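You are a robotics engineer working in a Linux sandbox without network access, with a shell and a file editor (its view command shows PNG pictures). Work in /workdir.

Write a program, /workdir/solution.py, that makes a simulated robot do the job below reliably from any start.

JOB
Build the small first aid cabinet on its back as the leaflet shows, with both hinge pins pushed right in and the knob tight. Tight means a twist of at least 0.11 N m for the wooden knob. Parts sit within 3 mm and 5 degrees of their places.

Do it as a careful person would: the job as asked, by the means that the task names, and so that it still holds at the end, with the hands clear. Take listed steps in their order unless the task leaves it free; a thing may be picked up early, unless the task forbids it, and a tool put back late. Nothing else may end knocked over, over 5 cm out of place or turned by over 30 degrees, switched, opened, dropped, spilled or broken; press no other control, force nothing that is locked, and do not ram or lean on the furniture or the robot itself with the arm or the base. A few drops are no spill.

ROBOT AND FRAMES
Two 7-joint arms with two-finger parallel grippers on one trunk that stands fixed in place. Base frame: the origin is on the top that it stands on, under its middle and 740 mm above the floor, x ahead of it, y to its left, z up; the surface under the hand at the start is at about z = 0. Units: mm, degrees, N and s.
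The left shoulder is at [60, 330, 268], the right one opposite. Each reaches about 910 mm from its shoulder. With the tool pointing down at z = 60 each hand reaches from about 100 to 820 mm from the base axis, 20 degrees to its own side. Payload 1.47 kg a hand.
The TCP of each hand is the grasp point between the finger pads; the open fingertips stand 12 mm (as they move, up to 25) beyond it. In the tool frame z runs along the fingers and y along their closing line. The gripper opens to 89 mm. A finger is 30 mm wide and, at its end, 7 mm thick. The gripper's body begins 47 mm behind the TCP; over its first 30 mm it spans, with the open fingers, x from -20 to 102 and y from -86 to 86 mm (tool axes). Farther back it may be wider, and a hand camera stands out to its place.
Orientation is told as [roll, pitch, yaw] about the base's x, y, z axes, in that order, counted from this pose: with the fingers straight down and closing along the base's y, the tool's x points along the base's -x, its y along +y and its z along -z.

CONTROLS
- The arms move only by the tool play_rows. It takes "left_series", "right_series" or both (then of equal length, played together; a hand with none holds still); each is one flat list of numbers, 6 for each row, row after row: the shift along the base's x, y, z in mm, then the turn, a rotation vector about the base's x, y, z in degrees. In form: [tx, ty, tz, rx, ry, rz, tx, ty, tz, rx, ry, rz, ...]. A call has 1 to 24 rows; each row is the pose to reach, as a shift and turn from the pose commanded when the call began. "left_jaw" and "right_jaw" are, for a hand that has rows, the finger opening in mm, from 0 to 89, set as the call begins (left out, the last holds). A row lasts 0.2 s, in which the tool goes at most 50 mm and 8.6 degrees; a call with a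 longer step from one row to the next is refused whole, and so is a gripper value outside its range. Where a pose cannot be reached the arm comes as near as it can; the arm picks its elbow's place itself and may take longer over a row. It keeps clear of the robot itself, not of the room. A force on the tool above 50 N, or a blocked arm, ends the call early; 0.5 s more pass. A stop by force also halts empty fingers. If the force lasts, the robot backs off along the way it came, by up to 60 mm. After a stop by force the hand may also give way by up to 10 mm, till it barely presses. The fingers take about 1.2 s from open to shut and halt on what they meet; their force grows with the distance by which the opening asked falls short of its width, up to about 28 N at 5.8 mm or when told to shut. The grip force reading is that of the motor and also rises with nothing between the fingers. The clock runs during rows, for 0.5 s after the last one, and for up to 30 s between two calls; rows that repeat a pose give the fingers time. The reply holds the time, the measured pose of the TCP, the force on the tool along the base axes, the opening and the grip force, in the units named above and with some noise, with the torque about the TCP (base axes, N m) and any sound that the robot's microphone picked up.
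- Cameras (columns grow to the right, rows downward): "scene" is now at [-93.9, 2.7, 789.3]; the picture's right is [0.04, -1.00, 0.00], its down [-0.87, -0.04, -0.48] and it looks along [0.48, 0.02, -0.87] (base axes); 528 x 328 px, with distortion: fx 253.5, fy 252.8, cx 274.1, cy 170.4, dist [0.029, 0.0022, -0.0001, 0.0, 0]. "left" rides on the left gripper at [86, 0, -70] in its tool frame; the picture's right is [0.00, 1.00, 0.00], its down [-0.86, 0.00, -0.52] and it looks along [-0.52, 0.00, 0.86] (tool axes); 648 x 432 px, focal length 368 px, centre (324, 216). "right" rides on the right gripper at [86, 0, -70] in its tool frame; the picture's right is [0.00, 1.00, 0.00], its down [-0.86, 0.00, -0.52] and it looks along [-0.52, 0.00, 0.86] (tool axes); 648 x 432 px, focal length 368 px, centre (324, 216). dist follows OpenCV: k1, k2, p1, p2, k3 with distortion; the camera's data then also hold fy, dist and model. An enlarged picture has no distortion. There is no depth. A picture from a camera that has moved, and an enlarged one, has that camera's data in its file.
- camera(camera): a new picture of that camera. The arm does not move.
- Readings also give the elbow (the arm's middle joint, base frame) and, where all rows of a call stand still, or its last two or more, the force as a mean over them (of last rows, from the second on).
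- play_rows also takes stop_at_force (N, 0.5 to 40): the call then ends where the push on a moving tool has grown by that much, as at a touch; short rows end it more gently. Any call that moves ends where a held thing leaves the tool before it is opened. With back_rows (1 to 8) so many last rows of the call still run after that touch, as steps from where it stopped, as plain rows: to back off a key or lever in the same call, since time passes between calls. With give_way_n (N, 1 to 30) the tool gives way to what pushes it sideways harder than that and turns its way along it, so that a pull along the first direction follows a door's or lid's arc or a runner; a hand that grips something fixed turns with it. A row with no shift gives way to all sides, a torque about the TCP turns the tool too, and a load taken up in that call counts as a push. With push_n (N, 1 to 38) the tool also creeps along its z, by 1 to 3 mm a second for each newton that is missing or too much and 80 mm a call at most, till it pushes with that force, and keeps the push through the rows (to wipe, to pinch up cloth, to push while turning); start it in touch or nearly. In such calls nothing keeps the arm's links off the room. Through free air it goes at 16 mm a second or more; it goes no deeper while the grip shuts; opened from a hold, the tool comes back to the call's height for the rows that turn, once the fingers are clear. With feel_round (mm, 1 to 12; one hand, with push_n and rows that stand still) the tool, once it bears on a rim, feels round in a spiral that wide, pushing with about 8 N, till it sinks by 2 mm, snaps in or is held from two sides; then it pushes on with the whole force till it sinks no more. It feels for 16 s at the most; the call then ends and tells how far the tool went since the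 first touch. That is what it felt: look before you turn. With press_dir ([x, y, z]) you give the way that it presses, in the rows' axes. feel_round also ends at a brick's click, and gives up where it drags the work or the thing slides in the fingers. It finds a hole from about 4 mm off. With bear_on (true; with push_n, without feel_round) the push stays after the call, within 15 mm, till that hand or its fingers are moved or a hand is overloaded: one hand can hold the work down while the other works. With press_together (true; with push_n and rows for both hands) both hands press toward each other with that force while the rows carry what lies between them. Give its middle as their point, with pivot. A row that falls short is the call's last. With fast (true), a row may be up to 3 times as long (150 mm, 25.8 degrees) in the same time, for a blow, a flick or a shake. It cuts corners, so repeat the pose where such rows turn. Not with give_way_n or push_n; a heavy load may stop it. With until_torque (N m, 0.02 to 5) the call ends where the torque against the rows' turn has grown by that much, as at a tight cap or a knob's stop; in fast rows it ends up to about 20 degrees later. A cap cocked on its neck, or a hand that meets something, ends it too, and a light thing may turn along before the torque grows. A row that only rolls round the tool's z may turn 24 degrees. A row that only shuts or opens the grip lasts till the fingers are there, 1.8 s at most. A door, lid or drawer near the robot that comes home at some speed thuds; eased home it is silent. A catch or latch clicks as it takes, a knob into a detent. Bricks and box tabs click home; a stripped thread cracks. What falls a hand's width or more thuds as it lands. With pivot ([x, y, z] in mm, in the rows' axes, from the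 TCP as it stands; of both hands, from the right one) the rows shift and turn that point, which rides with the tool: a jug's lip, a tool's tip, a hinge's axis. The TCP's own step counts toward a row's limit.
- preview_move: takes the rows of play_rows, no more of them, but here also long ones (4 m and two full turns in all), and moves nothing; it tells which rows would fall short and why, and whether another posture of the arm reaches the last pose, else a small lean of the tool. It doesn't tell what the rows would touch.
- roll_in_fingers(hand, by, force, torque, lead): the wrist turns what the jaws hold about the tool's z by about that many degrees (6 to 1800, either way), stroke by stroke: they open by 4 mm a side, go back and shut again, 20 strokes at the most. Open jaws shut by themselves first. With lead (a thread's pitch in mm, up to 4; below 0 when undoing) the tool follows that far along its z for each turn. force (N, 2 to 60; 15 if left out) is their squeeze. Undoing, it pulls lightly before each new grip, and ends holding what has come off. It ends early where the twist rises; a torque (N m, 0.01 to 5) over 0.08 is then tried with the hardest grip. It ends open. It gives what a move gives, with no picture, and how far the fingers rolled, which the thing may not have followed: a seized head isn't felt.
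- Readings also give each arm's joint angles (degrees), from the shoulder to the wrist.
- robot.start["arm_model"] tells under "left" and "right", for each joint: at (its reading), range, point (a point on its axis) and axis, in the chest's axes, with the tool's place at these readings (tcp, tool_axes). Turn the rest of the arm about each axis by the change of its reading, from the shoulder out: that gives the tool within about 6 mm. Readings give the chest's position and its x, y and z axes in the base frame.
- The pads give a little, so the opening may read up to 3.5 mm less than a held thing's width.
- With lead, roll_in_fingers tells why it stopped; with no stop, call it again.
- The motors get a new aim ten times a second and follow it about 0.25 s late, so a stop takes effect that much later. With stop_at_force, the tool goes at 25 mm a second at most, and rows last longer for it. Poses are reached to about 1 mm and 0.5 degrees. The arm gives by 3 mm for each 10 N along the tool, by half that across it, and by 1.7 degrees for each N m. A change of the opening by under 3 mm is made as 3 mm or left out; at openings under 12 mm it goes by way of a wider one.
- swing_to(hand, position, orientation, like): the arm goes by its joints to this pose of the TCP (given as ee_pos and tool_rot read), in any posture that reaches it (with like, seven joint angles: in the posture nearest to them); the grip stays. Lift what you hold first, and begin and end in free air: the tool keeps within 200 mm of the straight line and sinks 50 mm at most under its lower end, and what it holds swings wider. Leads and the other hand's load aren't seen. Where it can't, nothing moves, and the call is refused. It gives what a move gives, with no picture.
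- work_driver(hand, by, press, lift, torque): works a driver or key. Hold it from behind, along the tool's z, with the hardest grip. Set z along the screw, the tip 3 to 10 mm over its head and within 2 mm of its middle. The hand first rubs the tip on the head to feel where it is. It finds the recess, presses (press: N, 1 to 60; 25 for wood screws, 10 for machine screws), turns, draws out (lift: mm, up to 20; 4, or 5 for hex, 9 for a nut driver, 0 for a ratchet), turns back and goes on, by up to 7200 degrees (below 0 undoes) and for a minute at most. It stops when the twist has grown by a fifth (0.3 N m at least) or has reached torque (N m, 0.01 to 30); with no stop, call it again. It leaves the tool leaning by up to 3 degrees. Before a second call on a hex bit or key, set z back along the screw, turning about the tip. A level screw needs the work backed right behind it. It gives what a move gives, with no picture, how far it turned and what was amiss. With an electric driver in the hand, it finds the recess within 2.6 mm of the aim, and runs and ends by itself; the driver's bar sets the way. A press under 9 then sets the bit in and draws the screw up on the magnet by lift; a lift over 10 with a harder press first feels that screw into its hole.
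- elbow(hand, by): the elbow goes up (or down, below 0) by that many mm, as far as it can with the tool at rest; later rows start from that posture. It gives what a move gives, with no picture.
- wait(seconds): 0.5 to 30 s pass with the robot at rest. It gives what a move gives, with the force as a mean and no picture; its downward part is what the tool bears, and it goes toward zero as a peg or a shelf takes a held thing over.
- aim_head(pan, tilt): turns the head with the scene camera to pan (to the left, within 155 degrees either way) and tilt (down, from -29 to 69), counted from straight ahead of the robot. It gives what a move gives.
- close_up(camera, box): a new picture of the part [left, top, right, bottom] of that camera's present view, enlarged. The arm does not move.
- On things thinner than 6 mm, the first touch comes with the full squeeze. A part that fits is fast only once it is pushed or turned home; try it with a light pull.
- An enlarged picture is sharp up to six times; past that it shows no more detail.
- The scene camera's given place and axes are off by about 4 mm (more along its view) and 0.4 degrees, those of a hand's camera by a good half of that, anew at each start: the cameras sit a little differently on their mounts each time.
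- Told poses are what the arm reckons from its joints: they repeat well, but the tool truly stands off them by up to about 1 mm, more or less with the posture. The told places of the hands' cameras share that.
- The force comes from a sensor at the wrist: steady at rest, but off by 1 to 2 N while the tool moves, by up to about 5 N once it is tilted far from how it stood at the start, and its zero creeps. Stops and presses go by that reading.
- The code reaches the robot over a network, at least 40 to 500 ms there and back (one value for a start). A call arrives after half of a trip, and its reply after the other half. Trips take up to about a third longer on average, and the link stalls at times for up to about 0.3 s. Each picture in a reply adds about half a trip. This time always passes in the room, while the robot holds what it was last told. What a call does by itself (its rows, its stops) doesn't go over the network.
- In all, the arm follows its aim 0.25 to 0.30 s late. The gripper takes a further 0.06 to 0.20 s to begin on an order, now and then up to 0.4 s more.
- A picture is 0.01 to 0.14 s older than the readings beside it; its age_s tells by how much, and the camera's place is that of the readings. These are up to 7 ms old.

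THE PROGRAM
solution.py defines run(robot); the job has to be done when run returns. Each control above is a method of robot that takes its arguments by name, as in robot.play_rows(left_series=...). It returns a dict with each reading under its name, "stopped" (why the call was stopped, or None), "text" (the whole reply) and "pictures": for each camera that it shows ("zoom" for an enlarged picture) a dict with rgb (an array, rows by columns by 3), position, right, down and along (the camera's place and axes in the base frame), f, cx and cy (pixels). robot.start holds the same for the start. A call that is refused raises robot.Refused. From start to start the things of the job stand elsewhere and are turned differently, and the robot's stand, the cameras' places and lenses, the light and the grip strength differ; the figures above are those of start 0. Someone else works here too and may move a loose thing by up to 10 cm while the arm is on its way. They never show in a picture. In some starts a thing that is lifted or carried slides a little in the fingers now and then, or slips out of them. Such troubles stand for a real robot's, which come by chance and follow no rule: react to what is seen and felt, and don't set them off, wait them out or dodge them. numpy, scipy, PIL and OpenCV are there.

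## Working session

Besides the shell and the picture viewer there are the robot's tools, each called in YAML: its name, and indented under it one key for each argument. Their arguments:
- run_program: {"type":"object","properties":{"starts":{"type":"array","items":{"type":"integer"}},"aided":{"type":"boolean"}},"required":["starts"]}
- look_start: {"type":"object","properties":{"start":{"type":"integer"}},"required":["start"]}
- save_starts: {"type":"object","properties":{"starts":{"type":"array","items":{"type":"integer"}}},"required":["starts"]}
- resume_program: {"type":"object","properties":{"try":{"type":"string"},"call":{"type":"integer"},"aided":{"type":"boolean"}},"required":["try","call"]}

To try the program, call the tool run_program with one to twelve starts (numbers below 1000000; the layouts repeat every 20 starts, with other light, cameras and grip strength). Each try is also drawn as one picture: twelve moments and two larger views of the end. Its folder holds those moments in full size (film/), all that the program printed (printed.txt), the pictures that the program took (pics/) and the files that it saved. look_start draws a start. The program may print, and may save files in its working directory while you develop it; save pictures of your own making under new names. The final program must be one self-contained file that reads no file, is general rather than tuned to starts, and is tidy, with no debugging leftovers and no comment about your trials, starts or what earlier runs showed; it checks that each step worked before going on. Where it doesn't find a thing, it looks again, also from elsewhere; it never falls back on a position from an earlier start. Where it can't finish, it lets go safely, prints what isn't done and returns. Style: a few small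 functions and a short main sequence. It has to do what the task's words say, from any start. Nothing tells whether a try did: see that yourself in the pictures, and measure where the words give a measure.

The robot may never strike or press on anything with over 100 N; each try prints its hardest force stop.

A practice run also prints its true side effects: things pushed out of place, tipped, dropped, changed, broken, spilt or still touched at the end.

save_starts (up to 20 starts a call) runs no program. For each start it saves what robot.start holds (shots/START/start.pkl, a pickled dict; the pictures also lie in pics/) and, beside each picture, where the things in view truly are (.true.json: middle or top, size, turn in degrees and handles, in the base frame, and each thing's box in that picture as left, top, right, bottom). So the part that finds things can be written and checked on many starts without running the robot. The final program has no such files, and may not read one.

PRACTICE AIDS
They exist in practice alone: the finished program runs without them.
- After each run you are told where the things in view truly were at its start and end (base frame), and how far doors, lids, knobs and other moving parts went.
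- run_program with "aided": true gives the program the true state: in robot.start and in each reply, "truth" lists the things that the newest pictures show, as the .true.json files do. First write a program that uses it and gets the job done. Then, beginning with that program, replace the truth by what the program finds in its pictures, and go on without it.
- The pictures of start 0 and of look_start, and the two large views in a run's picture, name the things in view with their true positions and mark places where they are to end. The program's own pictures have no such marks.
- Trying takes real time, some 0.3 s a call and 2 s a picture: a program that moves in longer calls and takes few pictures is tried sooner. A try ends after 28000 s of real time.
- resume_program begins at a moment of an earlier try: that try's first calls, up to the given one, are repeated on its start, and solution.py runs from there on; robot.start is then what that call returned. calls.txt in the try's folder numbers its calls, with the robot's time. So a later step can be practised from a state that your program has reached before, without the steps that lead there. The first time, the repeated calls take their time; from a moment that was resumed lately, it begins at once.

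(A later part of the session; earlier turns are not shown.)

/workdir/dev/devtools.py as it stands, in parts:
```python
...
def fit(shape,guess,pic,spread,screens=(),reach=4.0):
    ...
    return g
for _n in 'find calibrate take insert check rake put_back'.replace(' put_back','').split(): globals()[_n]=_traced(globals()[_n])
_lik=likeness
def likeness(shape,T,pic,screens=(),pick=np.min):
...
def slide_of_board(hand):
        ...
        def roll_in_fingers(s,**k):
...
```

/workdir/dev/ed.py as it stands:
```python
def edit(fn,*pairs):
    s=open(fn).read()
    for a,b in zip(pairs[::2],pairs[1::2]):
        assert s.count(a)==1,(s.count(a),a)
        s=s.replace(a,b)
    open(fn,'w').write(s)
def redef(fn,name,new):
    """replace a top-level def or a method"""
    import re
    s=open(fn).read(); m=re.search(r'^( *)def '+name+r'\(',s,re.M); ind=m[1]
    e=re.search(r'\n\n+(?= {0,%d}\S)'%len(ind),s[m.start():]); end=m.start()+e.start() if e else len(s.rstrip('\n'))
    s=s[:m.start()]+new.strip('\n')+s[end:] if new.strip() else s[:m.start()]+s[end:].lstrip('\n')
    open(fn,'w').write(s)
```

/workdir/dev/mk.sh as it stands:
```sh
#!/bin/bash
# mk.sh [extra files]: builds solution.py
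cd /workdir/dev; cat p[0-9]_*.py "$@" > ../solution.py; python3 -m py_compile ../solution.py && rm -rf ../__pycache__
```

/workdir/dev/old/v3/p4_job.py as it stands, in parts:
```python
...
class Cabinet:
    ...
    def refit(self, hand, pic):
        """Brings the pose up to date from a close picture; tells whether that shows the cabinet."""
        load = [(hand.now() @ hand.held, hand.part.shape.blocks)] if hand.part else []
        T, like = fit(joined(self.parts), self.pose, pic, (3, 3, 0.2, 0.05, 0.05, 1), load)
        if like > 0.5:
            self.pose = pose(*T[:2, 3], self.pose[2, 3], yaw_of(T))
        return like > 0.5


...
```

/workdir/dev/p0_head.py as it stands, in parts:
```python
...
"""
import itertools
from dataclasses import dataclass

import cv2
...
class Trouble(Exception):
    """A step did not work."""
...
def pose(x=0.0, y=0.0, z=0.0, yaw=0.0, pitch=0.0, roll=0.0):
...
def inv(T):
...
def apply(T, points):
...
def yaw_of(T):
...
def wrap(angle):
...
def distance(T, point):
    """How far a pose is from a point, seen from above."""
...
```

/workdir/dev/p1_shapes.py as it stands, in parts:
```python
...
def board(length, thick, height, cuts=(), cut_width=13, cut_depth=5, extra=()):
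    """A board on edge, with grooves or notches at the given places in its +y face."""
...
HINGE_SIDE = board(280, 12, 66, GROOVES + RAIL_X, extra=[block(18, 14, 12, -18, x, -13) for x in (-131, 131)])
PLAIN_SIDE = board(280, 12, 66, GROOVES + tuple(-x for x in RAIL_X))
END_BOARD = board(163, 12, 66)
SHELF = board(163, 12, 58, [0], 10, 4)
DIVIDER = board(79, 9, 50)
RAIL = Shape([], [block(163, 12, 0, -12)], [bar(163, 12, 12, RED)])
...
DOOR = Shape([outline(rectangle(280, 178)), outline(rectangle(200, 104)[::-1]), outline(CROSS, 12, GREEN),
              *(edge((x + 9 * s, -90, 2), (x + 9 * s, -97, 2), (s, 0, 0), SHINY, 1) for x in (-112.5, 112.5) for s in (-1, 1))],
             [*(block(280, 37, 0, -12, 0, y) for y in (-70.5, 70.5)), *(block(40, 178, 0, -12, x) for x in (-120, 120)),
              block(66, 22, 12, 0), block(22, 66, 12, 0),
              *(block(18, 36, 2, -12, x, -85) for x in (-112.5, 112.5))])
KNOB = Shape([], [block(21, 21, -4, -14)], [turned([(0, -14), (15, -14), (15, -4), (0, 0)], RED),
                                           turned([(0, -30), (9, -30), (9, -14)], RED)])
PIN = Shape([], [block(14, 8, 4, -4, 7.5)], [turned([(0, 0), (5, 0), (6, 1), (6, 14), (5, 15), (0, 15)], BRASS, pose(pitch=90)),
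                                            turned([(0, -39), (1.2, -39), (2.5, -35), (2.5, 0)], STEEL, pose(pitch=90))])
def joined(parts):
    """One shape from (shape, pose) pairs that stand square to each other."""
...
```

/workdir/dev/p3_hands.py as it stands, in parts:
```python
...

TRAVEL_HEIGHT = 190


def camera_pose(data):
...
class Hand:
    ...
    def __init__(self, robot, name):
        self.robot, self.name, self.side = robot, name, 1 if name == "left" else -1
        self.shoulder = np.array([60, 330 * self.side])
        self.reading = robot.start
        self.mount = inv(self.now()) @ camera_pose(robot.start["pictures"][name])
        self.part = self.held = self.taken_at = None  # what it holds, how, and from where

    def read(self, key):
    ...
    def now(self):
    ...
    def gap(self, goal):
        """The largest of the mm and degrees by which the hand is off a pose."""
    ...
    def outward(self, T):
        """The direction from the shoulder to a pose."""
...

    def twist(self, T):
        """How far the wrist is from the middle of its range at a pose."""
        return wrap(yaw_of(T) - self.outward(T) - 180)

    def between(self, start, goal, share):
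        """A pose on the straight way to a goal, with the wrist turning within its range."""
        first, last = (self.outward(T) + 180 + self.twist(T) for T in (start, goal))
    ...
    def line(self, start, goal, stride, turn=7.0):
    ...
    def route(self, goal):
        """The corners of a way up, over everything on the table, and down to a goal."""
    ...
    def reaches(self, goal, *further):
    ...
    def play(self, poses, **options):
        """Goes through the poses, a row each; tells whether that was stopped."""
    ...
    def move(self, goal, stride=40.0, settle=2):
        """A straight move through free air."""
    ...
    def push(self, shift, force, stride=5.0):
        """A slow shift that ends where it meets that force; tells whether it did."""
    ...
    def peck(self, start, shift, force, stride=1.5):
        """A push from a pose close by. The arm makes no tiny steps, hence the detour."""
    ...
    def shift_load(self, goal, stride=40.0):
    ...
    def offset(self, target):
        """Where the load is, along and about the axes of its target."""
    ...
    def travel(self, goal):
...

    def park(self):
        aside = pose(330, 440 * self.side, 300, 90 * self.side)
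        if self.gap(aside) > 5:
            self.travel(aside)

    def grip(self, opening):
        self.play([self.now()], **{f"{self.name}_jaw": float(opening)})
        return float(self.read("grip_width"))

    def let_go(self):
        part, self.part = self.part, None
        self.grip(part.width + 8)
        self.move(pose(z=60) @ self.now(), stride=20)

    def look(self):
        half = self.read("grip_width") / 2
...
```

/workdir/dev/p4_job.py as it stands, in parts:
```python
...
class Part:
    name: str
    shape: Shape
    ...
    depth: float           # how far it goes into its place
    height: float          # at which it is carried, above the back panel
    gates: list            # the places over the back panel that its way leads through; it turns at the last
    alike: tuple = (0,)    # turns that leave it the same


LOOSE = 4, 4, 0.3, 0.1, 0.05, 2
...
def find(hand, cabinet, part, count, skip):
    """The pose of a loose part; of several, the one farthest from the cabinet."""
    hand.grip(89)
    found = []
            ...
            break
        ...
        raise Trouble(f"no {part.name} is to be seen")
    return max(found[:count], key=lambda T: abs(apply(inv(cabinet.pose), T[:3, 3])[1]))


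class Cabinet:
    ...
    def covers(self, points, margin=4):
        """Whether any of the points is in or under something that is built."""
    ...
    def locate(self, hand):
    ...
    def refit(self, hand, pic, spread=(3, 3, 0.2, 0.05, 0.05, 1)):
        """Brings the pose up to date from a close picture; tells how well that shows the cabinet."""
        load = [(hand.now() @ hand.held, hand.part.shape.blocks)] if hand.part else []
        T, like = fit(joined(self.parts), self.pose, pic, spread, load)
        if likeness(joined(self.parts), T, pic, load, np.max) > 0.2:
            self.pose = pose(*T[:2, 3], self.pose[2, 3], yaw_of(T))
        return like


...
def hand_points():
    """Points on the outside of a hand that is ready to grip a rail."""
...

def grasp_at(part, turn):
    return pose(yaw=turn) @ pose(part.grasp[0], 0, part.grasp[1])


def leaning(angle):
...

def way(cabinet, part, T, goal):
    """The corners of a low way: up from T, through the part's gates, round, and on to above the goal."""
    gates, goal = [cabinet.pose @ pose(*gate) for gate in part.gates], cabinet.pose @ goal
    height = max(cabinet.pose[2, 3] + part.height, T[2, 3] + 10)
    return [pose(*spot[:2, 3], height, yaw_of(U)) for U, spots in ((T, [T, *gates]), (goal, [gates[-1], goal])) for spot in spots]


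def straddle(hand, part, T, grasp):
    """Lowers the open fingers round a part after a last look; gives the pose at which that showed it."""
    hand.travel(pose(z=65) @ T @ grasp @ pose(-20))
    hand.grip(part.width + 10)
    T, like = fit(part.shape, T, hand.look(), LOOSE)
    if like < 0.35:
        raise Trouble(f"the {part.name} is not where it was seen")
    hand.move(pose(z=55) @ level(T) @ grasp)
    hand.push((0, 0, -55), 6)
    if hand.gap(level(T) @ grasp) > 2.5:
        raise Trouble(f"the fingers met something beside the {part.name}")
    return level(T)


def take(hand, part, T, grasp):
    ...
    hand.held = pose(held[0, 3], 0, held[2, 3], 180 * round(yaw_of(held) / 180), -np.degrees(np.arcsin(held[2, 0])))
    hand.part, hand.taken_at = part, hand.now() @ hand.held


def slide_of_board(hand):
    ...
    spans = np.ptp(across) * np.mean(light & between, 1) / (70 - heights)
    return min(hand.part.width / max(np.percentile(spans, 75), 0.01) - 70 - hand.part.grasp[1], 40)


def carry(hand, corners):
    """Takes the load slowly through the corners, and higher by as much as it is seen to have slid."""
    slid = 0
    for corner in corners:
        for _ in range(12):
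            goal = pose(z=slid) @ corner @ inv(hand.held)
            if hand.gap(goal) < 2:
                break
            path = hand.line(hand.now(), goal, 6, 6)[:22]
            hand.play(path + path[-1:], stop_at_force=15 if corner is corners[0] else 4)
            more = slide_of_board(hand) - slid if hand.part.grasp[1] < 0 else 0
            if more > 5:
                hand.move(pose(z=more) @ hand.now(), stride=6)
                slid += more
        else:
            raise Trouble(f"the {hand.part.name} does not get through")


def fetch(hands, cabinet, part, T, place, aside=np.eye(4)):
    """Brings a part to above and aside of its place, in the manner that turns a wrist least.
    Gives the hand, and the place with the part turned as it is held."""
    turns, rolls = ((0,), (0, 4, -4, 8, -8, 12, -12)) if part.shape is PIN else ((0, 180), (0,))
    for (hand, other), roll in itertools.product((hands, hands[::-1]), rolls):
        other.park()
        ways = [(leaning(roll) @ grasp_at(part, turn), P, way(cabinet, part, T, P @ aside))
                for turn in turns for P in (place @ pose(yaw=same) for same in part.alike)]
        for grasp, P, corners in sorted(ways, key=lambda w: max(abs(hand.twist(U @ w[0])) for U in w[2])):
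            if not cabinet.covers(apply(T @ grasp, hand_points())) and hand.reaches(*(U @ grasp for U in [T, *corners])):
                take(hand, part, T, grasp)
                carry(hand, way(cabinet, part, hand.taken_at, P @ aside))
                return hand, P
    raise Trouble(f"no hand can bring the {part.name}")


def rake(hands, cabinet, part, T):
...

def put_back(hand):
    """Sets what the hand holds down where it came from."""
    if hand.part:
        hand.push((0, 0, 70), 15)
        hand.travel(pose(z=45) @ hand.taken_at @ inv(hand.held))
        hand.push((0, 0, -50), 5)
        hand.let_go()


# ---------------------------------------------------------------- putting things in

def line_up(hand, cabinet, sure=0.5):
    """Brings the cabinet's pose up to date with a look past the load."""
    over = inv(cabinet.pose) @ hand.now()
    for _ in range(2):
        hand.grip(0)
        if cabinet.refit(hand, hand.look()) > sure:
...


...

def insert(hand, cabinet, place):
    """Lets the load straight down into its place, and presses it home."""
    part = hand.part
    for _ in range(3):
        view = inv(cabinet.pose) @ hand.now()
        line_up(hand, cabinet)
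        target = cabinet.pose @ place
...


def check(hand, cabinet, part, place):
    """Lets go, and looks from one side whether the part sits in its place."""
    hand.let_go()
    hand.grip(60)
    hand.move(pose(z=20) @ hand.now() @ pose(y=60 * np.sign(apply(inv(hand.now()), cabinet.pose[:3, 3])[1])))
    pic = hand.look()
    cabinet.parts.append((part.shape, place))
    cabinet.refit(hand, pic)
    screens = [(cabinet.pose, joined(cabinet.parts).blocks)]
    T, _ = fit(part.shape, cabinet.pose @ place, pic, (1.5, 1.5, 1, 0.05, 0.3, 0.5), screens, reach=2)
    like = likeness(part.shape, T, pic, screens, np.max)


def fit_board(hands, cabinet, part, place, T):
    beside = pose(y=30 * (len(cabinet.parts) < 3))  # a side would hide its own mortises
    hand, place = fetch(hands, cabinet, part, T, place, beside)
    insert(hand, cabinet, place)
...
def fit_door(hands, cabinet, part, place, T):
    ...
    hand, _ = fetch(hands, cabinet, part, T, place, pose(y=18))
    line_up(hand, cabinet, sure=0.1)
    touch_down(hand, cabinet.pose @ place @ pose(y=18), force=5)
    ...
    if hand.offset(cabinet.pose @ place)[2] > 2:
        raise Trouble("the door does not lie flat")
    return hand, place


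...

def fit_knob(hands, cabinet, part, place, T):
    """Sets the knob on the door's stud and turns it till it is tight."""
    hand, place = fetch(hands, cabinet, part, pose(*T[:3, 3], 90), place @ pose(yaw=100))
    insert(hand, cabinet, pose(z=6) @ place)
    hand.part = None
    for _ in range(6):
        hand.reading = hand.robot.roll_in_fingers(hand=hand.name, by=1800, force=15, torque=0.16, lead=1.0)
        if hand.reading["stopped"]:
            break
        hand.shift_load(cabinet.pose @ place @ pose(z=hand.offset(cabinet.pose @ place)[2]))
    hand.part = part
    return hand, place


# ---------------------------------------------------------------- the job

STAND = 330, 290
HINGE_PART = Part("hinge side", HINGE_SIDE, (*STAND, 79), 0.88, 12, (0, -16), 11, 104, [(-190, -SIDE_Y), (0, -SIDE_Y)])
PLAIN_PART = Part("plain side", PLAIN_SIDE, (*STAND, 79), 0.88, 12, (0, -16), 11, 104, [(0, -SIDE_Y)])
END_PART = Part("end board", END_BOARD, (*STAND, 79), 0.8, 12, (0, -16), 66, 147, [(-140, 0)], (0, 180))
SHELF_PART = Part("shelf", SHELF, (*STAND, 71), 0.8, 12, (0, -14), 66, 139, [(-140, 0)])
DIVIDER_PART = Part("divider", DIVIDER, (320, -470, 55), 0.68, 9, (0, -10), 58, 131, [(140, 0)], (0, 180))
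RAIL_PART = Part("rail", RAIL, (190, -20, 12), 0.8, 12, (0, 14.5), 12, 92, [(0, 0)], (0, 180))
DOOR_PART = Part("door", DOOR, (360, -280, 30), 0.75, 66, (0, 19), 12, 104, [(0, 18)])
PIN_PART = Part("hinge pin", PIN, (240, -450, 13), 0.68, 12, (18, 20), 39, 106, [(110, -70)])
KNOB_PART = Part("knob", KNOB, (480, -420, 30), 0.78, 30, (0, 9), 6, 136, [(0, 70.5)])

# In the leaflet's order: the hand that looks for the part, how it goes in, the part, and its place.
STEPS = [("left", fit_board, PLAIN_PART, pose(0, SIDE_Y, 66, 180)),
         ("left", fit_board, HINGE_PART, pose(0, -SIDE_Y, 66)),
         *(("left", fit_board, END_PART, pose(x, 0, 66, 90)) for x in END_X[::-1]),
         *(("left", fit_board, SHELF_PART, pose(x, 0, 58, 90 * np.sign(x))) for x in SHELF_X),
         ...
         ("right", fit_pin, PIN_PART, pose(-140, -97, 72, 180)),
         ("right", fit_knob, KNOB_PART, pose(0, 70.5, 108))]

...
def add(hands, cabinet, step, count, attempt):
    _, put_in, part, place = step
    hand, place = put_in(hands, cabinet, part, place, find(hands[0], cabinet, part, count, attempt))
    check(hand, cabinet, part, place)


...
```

View /workdir/runs/028_start17/film.png

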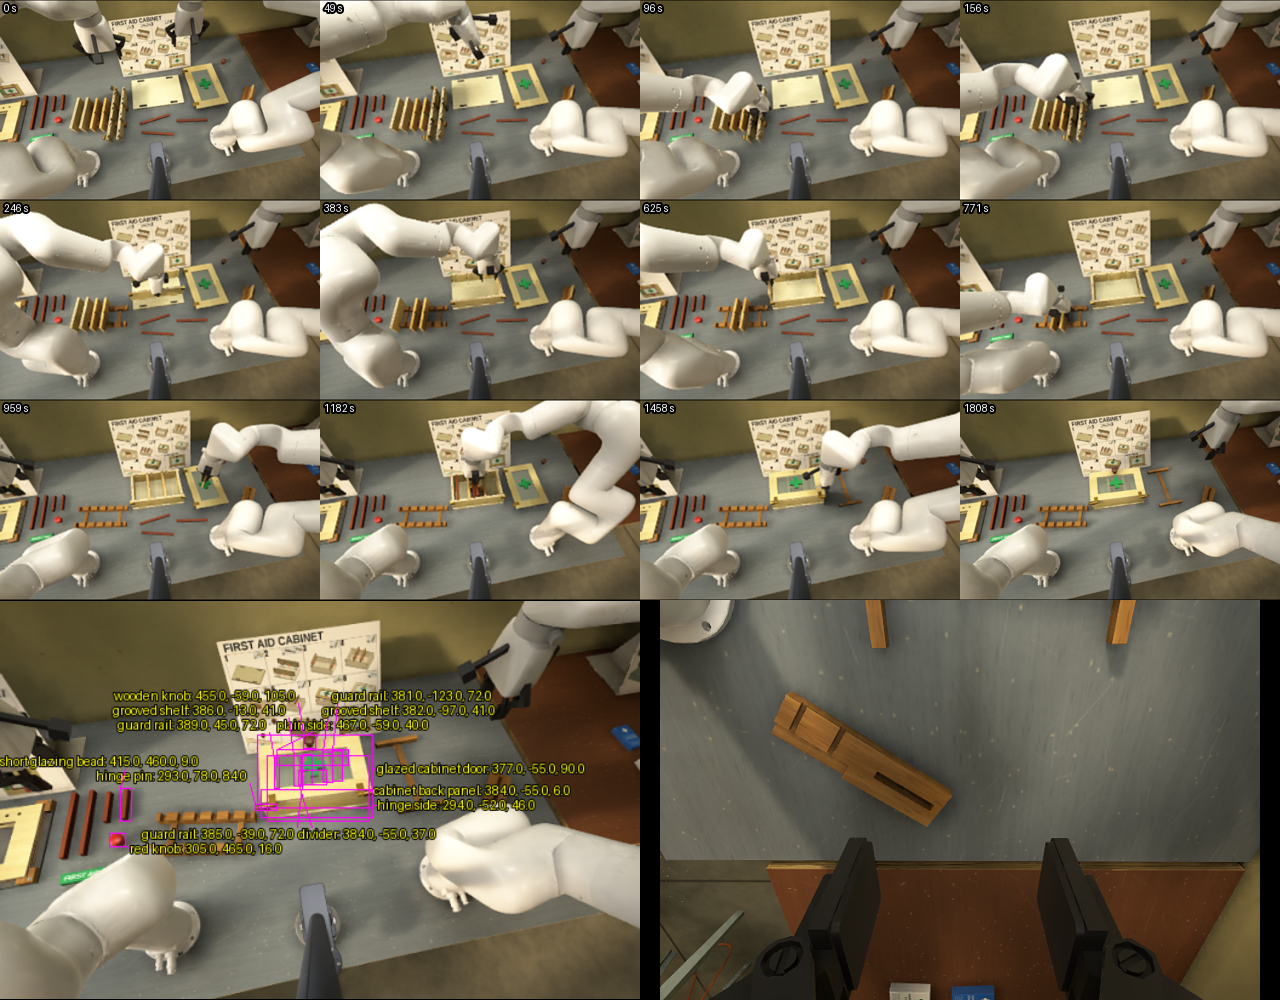

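```bash
cd /workdir/dev; mkdir -p old/v30; cp p[0-9]_*.py devtools.py old/v30/; python3 - <<'E'
from ed import *
edit('p0_head.py','import itertools\n','import itertools\nfrom contextlib import suppress\n')
f='p3_hands.py'
edit(f,'TRAVEL_HEIGHT = 190\n','TRAVEL_HEIGHT = 190\nEASY_POSTURE = [-22, -33, 0, 136, 0, 79, -112]\n',
 "self.part = self.held = self.taken_at = None  # what it holds, how, and from where","self.part = self.held = self.way = None  # what it holds, how, and by which way")
redef(f,'twist','''
    def twist(self, T):
        """How far the wrist is from the middle of its range at a pose; near a half turn, on the side where it is now."""
        bias = 0.1 * self.side * self.read("joint angles")[6]
        return bias + wrap(yaw_of(T) - self.outward(T) - 180 - bias)
''')
redef(f,'park','''
    def park(self):
        """Goes aside, and there into a posture that leaves all joints room."""
        aside = pose(330, 440 * self.side, 300, 90 * self.side)
        with suppress(Trouble):
            if self.gap(aside) > 5:
                self.travel(aside)
        if self.now()[2, 3] < TRAVEL_HEIGHT - 10:
            raise Trouble(f"the {self.name} hand does not get up")
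        if self.gap(aside) > 5 or np.abs(self.read("joint angles") - EASY_POSTURE).max() > 20:
            self.reading = self.robot.swing_to(hand=self.name, position=aside[:3, 3].tolist(),
                                               orientation=[0, 0, 90 * self.side], like=EASY_POSTURE)
''')
redef(f,'let_go','''
    def let_go(self):
        self.part = None
        self.grip(min(self.read("grip_width") + 8, 89))
        self.move(self.now() @ pose(z=60), stride=20)
''')
f='p4_job.py'
edit(f,'''    height: float          # at which it is carried, above the back panel
    gates: list            # the places over the back panel that its way leads through; it turns at the last
''','''    gates: list            # the (x, y, z, yaw) from the back panel that its way leads through; it turns at the last
''',
'"""The pose of a loose part; of several, the one farthest from the cabinet."""','"""The pose of a loose part; of several, the outermost rail or the foremost board."""',
'''    return max(found[:count], key=lambda T: abs(apply(inv(cabinet.pose), T[:3, 3])[1]))
''','''    x, y, _ = np.abs(apply(inv(cabinet.pose), [T[:3, 3] for T in found[:count]])).T
    return found[y.argmax() if part.shape is RAIL else x.argmin()]
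''',
'''        T, like = fit(joined(self.parts), self.pose, pic, spread, load)
        if likeness(joined(self.parts), T, pic, load, np.max) > 0.2:
            self.pose = pose(*T[:2, 3], self.pose[2, 3], yaw_of(T))
        return like
''','''        T, _ = fit(joined(self.parts), self.pose, pic, spread, load)
        shows = likeness(joined(self.parts), T, pic, load, np.max) > 0.25
        if shows:
            self.pose = pose(*T[:2, 3], self.pose[2, 3], yaw_of(T))
        return shows
''','tells how well that shows the cabinet','tells whether that shows the cabinet')
redef(f,'grasp_at','''
def grasp_at(part, turn):
    return pose(part.grasp[0], 0, part.grasp[1], turn)
''')
redef(f,'leaning','')
redef(f,'way','''
def way(cabinet, part, T, goal):
    """The corners of a low way: up from T, through the part's gates, round, and on to above the goal."""
    gates, corners = [cabinet.pose @ pose(*gate) for gate in part.gates], [T]
    if cabinet.covers(np.linspace(T[:3, 3], gates[0][:3, 3]) * (1, 1, 0)):
        del gates[:-1]
    for gate in gates:
        corners.append(gate @ pose(yaw=180 * (abs(wrap(yaw_of(gate) - yaw_of(corners[-1]))) > 90)))
    corners[0] = pose(*T[:2, 3], max(gates[0][2, 3], T[2, 3] + 10), yaw_of(T))
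    goal = cabinet.pose @ goal
    return corners + [pose(*spot[:2, 3], gates[-1][2, 3], yaw_of(goal)) for spot in (gates[-1], goal)]
''')
redef(f,'straddle','''
def straddle(hand, part, T, grasp):
    """Lowers the open fingers round a part after a last look; gives the pose at which that showed it."""
    hand.travel(T @ grasp @ pose(-20, 0, 65))
    hand.grip(part.width + 10)
    T, like = fit(part.shape, T, hand.look(), LOOSE)
    if like < 0.35:
        raise Trouble(f"the {part.name} is not where it was seen")
    hand.move(T @ grasp @ pose(z=55))
    hand.push(-55 * (T @ grasp)[:3, 2], 6)
    if hand.gap(T @ grasp) > 2.5:
        raise Trouble(f"the fingers met something beside the {part.name}")
    return T
''')
edit(f,"    hand.part, hand.taken_at = part, hand.now() @ hand.held\n","    hand.part = part\n",
"- 70 - hand.part.grasp[1], 40)","- 70 + hand.held[2, 3], 40)")
redef(f,'carry','''
def carry(hand, corners):
    """Takes the load slowly through the corners, and higher if it is seen to have slid or meets something."""
    lift = 0
    for corner in corners:
        for _ in range(14):
            goal = pose(z=lift) @ corner @ inv(hand.held)
            if hand.gap(goal) < 2:
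                break
            path = hand.line(hand.now(), goal, 6, 6)[:22]
            met = hand.play(path + path[-1:], stop_at_force=15 if corner is corners[0] else 4)
            slid = slide_of_board(hand) - lift if hand.held[2, 3] > 5 else 0
            if met or slid > 5:
                hand.push((0, 0, max(slid, 4)), 15)
                lift += max(slid, 4)
        else:
            raise Trouble(f"the {hand.part.name} does not get through")
''')
redef(f,'fetch','''
def fetch(hands, cabinet, part, T, place, aside=np.eye(4)):
    """Brings a part to above and aside of its place, in the manner that turns a wrist least.
    Gives the hand, and the place with the part turned as it is held."""
    for hand, other in hands, hands[::-1]:
        other.park()
        ways = [(grasp_at(part, turn), P, way(cabinet, part, T, P @ aside))
                for turn in (0, 180) for P in (place @ pose(yaw=same) for same in part.alike)]
        for grasp, P, corners in sorted(ways, key=lambda w: max(abs(hand.twist(U @ w[0])) for U in w[2])):
            if not cabinet.covers(apply(T @ grasp, hand_points())) and hand.reaches(*(U @ grasp for U in [T, *corners])):
                take(hand, part, T, grasp)
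                hand.way = way(cabinet, part, hand.now() @ hand.held, P @ aside)
                carry(hand, hand.way)
                return hand, P
    raise Trouble(f"no hand can bring the {part.name}")
''')
redef(f,'put_back','''
def put_back(hand):
    """Sets what the hand holds down, if it can where it came from."""
    with suppress(Trouble):
        if hand.part:
            load, back = hand.now() @ hand.held, hand.way[::-1]
            back = back[np.argmin([distance(load, U[:3, 3]) for U in back]):]
            carry(hand, [pose(z=max((back[0] - load)[2, 3], 0)) @ load, *back])
    if hand.part:
        hand.push((0, 0, 20 - hand.now()[2, 3]), 5)
        hand.let_go()
''')
redef(f,'line_up','''
def line_up(hand, cabinet):
    """Brings the cabinet's pose up to date with a look past the load."""
    hand.grip(0)
    if not cabinet.refit(hand, hand.look()):
        raise Trouble("the cabinet is not where it was seen")
''')
redef(f,'check','''
def check(hand, cabinet, part, place):
    """Looks from one side, if need be also from the other, whether the part sits in its place."""
    hand.grip(60)
    over, screens = pose(z=20) @ hand.now(), [(cabinet.pose, joined(cabinet.parts).blocks)]
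    for side in np.array([60, -60]) * np.sign(apply(inv(over), cabinet.pose[:3, 3])[1]):
        hand.move(over @ pose(y=side))
        pic = hand.look()
        cabinet.parts.append((part.shape, place))
        cabinet.refit(hand, pic)
        T, _ = fit(part.shape, cabinet.pose @ place, pic, (1.5, 1.5, 1, 0.05, 0.3, 0.5), screens, reach=2)
        if likeness(part.shape, T, pic, screens, np.max) > 0.5:
            return
        cabinet.parts.pop()
    raise Trouble(f"the {part.name} is not in its place")
''')
edit(f,"    for _ in range(3):\n        view =","    for _ in range(2):\n        view =",
"""    insert(hand, cabinet, place)
    return hand, place
""","""    insert(hand, cabinet, place)
    hand.let_go()
    return hand, place
""","line_up(hand, cabinet, sure=0.1)","line_up(hand, cabinet)",
"""        raise Trouble("the door does not lie flat")
""","""        raise Trouble("the door does not lie flat")
    hand.let_go()
""")
redef(f,'fit_pin','''
def feed(hand, cabinet, place, until):
    """Pushes a pin in short strokes as long as it gets on, watching the cabinet; gives how far it still stands out."""
    before, out = np.inf, hand.offset(cabinet.pose @ place)[0]
    while until < out < before - 1.5:
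        hand.push(-5 * (cabinet.pose @ place)[:3, 0], 3.5, stride=1.8)
        cabinet.refit(hand, hand.look(), (5, 0.02, 0.2, 0.02, 0.02, 0.01))
        before, out = out, hand.offset(cabinet.pose @ place)[0]
    return out


def start_pin(hand, cabinet, place):
    """Feeds the held pin into both knuckles; gives how far it then stands out."""
    view = inv(cabinet.pose) @ hand.now() @ hand.held
    for y, z in (0, 0), (0, 2), (0, -2), (1.5, 0), (-1.5, 0), (0, 4):
        line_up(hand, cabinet)
        axis = (cabinet.pose @ place)[:3, 0]
        hand.shift_load(pose(*58 * axis) @ cabinet.pose @ view, stride=8)
        hand.peck(cabinet.pose @ place @ pose(45, y, z) @ inv(hand.held), -2 * axis, 5)
        out = feed(hand, cabinet, place, 14)
        if out < 14:
            hand.let_go()
            return out
        hand.push(axis * (48 - out), 15)
        hand.push((0, 0, view[2, 3] - place[2, 3]), 15)
        hand.shift_load(cabinet.pose @ view, stride=8)
    raise Trouble("the pin does not go in")


def fit_pin(hands, cabinet, part, place, T):
    """Starts a pin, unless it is in the knuckles already, and pushes it home with the shut fingertips."""
    hand, (out, *off_axis) = hands[0], apply(inv(cabinet.pose @ place), T[:3, 3])
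    if np.hypot(*off_axis) > 5:
        hand, _ = fetch(hands, cabinet, part, T, place, pose(-10))
        out = start_pin(hand, cabinet, place)
    touch = min((pose(30, 0, 20, turn) for turn in (0, 180)), key=lambda U: abs(hand.twist(cabinet.pose @ place @ U)))
    hand.held = inv(touch)
    hand.shift_load(cabinet.pose @ place @ pose(out + 5, 0, 50))
    line_up(hand, cabinet)
    hand.shift_load(cabinet.pose @ place @ pose(out + 5, 0, 30))
    if hand.push((0, 0, -30), 5) or feed(hand, cabinet, place, -2) > 2:
        raise Trouble("the pin does not go right in")
    hand.push(5 * (cabinet.pose @ place)[:3, 0], 15)
    hand.let_go()
    return hand, place
''')
redef(f,'fit_knob','''
def fit_knob(hands, cabinet, part, place, T):
    """Sets the knob on the door's stud, unless it is there already, and turns it till it is tight."""
    hand, T = hands[0], pose(*T[:3, 3], 90)
    if distance(T, (cabinet.pose @ place)[:3, 3]) > 5:
        hand, _ = fetch(hands, cabinet, part, T, place)
        insert(hand, cabinet, pose(z=6) @ place)
    else:
        take(hand, part, T, grasp_at(part, 90))
    hand.part, start = None, hand.now()
    for _ in range(5):
        hand.reading = hand.robot.roll_in_fingers(hand=hand.name, by=1800, force=15, torque=0.16, lead=1.0)
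        if hand.reading["stopped"]:
            break
        hand.move(pose(z=(hand.now() - start)[2, 3]) @ start)
    if "twist" not in str(hand.reading["stopped"]) or hand.offset(cabinet.pose @ place)[2] > 2.5:
        raise Trouble("the knob does not come tight")
    hand.let_go()
    return hand, place
''')
s=open(f).read()
a=s.index('STAND = 330'); b=s.index("# In the leaflet's order")
s=s[:a]+'''STAND = 330, 290
PLAIN_PART = Part("plain side", PLAIN_SIDE, (*STAND, 79), 0.88, 12, (0, -20), 11, [(0, -83, 104, 90)])
HINGE_PART = Part("hinge side", HINGE_SIDE, (*STAND, 79), 0.88, 12, (0, -20), 11, [(-190, -83, 104, 90), (0, -83, 104, 90)])
END_PART = Part("end board", END_BOARD, (*STAND, 79), 0.8, 12, (0, -18), 66, [(-165, 0, 144, 90)], (0, 180))
SHELF_PART = Part("shelf", SHELF, (*STAND, 71), 0.8, 12, (0, -16), 66,
                  [(-175, 0, 86, 90), (-175, 0, 136, 90), (-126, 0, 136, 90)])
DIVIDER_PART = Part("divider", DIVIDER, (320, -470, 55), 0.68, 9, (0, -10), 58,
                    [(175, 83, 88, 90), (175, 83, 128, 90), (0, 83, 128, 90)], (0, 180))
RAIL_PART = Part("rail", RAIL, (190, -20, 12), 0.8, 12, (0, 14.5), 12, [(0, -125, 92, 0), (0, 0, 92, 0)], (0, 180))
DOOR_PART = Part("door", DOOR, (360, -280, 30), 0.75, 66, (0, 19), 12, [(0, 18, 104, 90)])
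PIN_PART = Part("hinge pin", PIN, (240, -450, 13), 0.68, 12, (18, 20), 39,
                [(240, 0, 30, 0), (240, 0, 106, 0), (110, -70, 106, 0)])
KNOB_PART = Part("knob", KNOB, (480, -420, 30), 0.78, 30, (0, 9), 6, [(215, 70, 42, 0), (215, 70, 136, 0)])

'''+s[b:]
open(f,'w').write(s)
edit(f,'pose(0, 70.5, 108))]','pose(0, 70.5, 108, 90))]',
'''                put_back(hand)
                hand.travel(hand.route(hand.now())[0])
            hands[1].park()
''','''                put_back(hand)
                hand.park()
''',
'''    _, put_in, part, place = step
''','''    _, put_in, part, place = step
    if attempt:
        cabinet.locate(hands[0])
''')
E
./mk.sh devtools.py; python3 - <<'E'
import json,glob,pickle
import numpy as np
for s in range(20):
    t={}
    for f in glob.glob(f'/workdir/shots/{s}/pics/*.true.json'):
        d=json.load(open(f)); d=d['things'] if isinstance(d,dict) else d
        for x in d: t[x['name'],tuple(x['centre'])]=x
    print(s,[(n[:5],c[:2],x['yaw']) for (n,c),x in t.items() if n in('hinge pin','cabinet back panel','leaflet','wooden knob')])
E
```

```text
0 [('cabin', (387.0, 39.0), -91.0), ('hinge', (202.0, -409.0), -84.0), ('hinge', (247.0, -405.0), -84.0), ('woode', (587.0, -291.0), -122.0)]
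1 [('cabin', (404.0, -43.0), -89.0), ('hinge', (236.0, -517.0), -77.0), ('woode', (495.0, -521.0), -89.0)]
2 [('cabin', (400.0, 5.0), -96.0), ('woode', (385.0, -442.0), -107.0), ('leafl', (632.0, -15.0), -90.0)]
3 [('cabin', (373.0, 38.0), -94.0), ('woode', (505.0, -426.0), -114.0)]
4 [('cabin', (381.0, -75.0), -92.0), ('woode', (593.0, -488.0), -67.0), ('leafl', (629.0, -80.0), -90.0)]
5 [('cabin', (384.0, -8.0), -90.0), ('hinge', (223.0, -457.0), -103.0), ('hinge', (267.0, -468.0), -103.0), ('woode', (503.0, -420.0), -102.0)]
6 [('cabin', (399.0, 51.0), -81.0), ('hinge', (218.0, -429.0), -77.0), ('hinge', (262.0, -419.0), -77.0), ('woode', (486.0, -386.0), -99.0), ('leafl', (629.0, 20.0), -90.0)]
7 [('cabin', (394.0, 38.0), -86.0), ('hinge', (211.0, -413.0), -87.0), ('hinge', (255.0, -411.0), -87.0), ('woode', (575.0, -392.0), -127.0)]
8 [('cabin', (372.0, 39.0), -90.0), ('hinge', (234.0, -434.0), -90.0), ('hinge', (279.0, -434.0), -90.0), ('woode', (547.0, -395.0), -52.0)]
9 [('cabin', (367.0, 45.0), -88.0), ('woode', (496.0, -375.0), -109.0), ('leafl', (633.0, 37.0), -90.0)]
10 [('cabin', (385.0, 20.0), -90.0), ('hinge', (231.0, -386.0), -118.0), ('woode', (577.0, -288.0), -128.0), ('leafl', (622.0, 19.0), -90.0)]
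11 [('cabin', (386.0, -49.0), -95.0), ('woode', (365.0, -497.0), -84.0), ('leafl', (629.0, -80.0), -90.0)]
12 [('cabin', (387.0, 22.0), -86.0), ('hinge', (209.0, -438.0), -76.0), ('hinge', (252.0, -427.0), -76.0), ('woode', (443.0, -435.0), -120.0)]
13 [('cabin', (405.0, -68.0), -97.0), ('woode', (547.0, -500.0), -105.0), ('leafl', (629.0, -80.0), -90.0)]
14 [('cabin', (367.0, 15.0), -89.0), ('hinge', (218.0, -406.0), -86.0), ('woode', (539.0, -319.0), -88.0)]
15 [('cabin', (381.0, 24.0), -92.0), ('hinge', (224.0, -419.0), -97.0), ('woode', (538.0, -359.0), -100.0)]
16 [('cabin', (392.0, 34.0), -96.0), ('hinge', (228.0, -438.0), -90.0), ('woode', (432.0, -385.0), -77.0), ('leafl', (629.0, 20.0), -90.0)]
17 [('cabin', (385.0, -55.0), -93.0), ('woode', (514.0, -501.0), -74.0), ('leafl', (624.0, -84.0), -89.0)]
18 [('cabin', (379.0, 19.0), -94.0), ('hinge', (190.0, -396.0), -111.0), ('hinge', (232.0, -412.0), -111.0), ('woode', (503.0, -407.0), -52.0), ('leafl', (619.0, -20.0), -90.0)]
19 [('cabin', (316.0, -19.0), -90.0), ('hinge', (225.0, -440.0), -95.0), ('woode', (497.0, -360.0), -109.0), ('leafl', (579.0, -30.0), -90.0)]
```

run_program:
  starts: [5,11]
  aided: true

```text
start 5: the program ran to its end; ended at 1813 s after 813 calls; force stops 0; side effects: none; picture: runs/031_start5/film.png
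truly, at the start (base frame, mm): cabinet back panel middle [384.0, -8.0, 6.0], turned -90.0 degrees; hinge side middle [356.0, 246.0, 47.0], turned 179.0 degrees; plain side middle [355.0, 195.0, 41.0], turned 179.0 degrees; end board middle [360.0, 415.0, 46.0], turned -91.0 degrees; grooved shelf middle [358.0, 327.0, 42.0], turned -91.0 degrees; end board middle [359.0, 371.0, 46.0], turned -91.0 degrees; grooved shelf middle [357.0, 283.0, 42.0], turned -91.0 degrees; divider middle [360.0, -489.0, 30.0], turned -13.0 degrees; guard rail middle [150.0, -1.0, 6.0], turned 7.0 degrees; guard rail middle [200.0, -125.0, 6.0], turned 0.0 degrees; guard rail middle [244.0, -39.0, 6.0], turned 7.0 degrees; glazed cabinet door middle [362.0, -273.0, 30.0], turned -180.0 degrees; hinge pin middle [223.0, -457.0, 13.0], turned -103.0 degrees; hinge pin middle [267.0, -468.0, 13.0], turned -103.0 degrees; wooden knob middle [503.0, -420.0, 15.0], turned -102.0 degrees; board stand middle [357.0, 305.0, 15.0], turned -91.0 degrees
truly, at the end (base frame, mm): cabinet back panel middle [384.0, -8.0, 6.0], turned -89.0 degrees; hinge side middle [294.0, -10.0, 46.0], turned -89.0 degrees; plain side middle [467.0, -7.0, 40.0], turned 91.0 degrees; end board middle [382.0, 118.0, 45.0], turned -89.0 degrees; grooved shelf middle [385.0, -50.0, 41.0], turned 91.0 degrees; end board middle [386.0, -134.0, 45.0], turned -89.0 degrees; grooved shelf middle [383.0, 34.0, 41.0], turned -89.0 degrees; divider middle [384.0, -8.0, 37.0], turned 91.0 degrees; guard rail middle [383.0, 92.0, 72.0], turned -89.0 degrees; guard rail middle [384.0, 8.0, 72.0], turned -89.0 degrees; guard rail middle [385.0, -76.0, 72.0], turned -89.0 degrees; glazed cabinet door middle [377.0, -10.0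, 90.0], turned -89.0 degrees; wooden knob middle [455.0, -9.0, 105.0], turned 177.0 degrees; red knob middle [305.0, 515.0, 16.0], turned -90.0 degrees; pin block middle [306.0, -476.0, 8.0], turned -103.0 degrees; short glazing bead middle [415.0, 510.0, 9.0], turned -90.0 degrees
853 TROUBLE the rail had to be drawn clear of the cabinet
1054 TROUBLE the rail does not go in
end 1811.3 151 pics

start 11: the program ran to its end; ended at 857 s after 539 calls; force stops 0; side effects: none; picture: runs/031_start11/film.png
truly, at the start (base frame, mm): cabinet back panel middle [386.0, -49.0, 6.0], turned -95.0 degrees; hinge side middle [337.0, 201.0, 47.0], turned -167.0 degrees; plain side middle [348.0, 152.0, 41.0], turned -167.0 degrees; end board middle [300.0, 367.0, 46.0], turned -77.0 degrees; grooved shelf middle [319.0, 281.0, 42.0], turned -77.0 degrees; end board middle [310.0, 324.0, 46.0], turned -77.0 degrees; grooved shelf middle [329.0, 238.0, 42.0], turned -77.0 degrees; divider middle [241.0, -483.0, 30.0], turned 12.0 degrees; guard rail middle [191.0, 9.0, 6.0], turned 19.0 degrees; guard rail middle [162.0, -207.0, 6.0], turned -18.0 degrees; guard rail middle [250.0, -52.0, 6.0], turned 1.0 degrees; glazed cabinet door middle [366.0, -327.0, 30.0], turned 178.0 degrees; wooden knob middle [365.0, -497.0, 15.0], turned -84.0 degrees; leaflet middle [629.0, -80.0, 133.0], turned -90.0 degrees; door rest middle [366.0, -334.0, 9.0], turned -2.0 degrees; board stand middle [324.0, 259.0, 15.0], turned -77.0 degrees
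truly, at the end (base frame, mm): cabinet back panel middle [385.0, -48.0, 6.0], turned -95.0 degrees; hinge side middle [296.0, -41.0, 46.0], turned -95.0 degrees; plain side middle [468.0, -55.0, 40.0], turned 85.0 degrees; end board middle [395.0, 77.0, 45.0], turned -95.0 degrees; grooved shelf middle [382.0, -90.0, 41.0], turned 85.0 degrees; end board middle [375.0, -174.0, 45.0], turned -95.0 degrees; grooved shelf middle [389.0, -6.0, 41.0], turned -95.0 degrees; divider middle [386.0, -48.0, 37.0], turned 85.0 degrees; guard rail middle [191.0, 9.0, 6.0], turned 19.0 degrees; guard rail middle [162.0, -207.0, 6.0], turned -18.0 degrees; guard rail middle [250.0, -52.0, 6.0], turned 1.0 degrees; glazed cabinet door middle [366.0, -327.0, 30.0], turned 178.0 degrees; hinge pin middle [104.0, -513.0, 13.0], turned -78.0 degrees; hinge pin middle [148.0, -503.0, 13.0], turned -78.0 degrees; wooden knob middle [365.0, -497.0, 15.0], turned -84.0 degrees; red knob middle [305.0, 465.0, 16.0], turned -90.0 degrees
668 TROUBLE no hand can bring the rail
690 TROUBLE no hand can bring the rail
712 TROUBLE no hand can bring the rail
748 TROUBLE no hand can bring the rail
780 TROUBLE no hand can bring the rail
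807 TROUBLE no hand can bring the rail
828 TROUBLE no hand can bring the rail
855 TROUBLE no hand can bring the rail
855 TROUBLE no hand can bring the rail
Stopped: no hand can bring the rail. Not done: rail, rail, rail, door, hinge pin, hinge pin, knob.
end 854.6 112 pics
```

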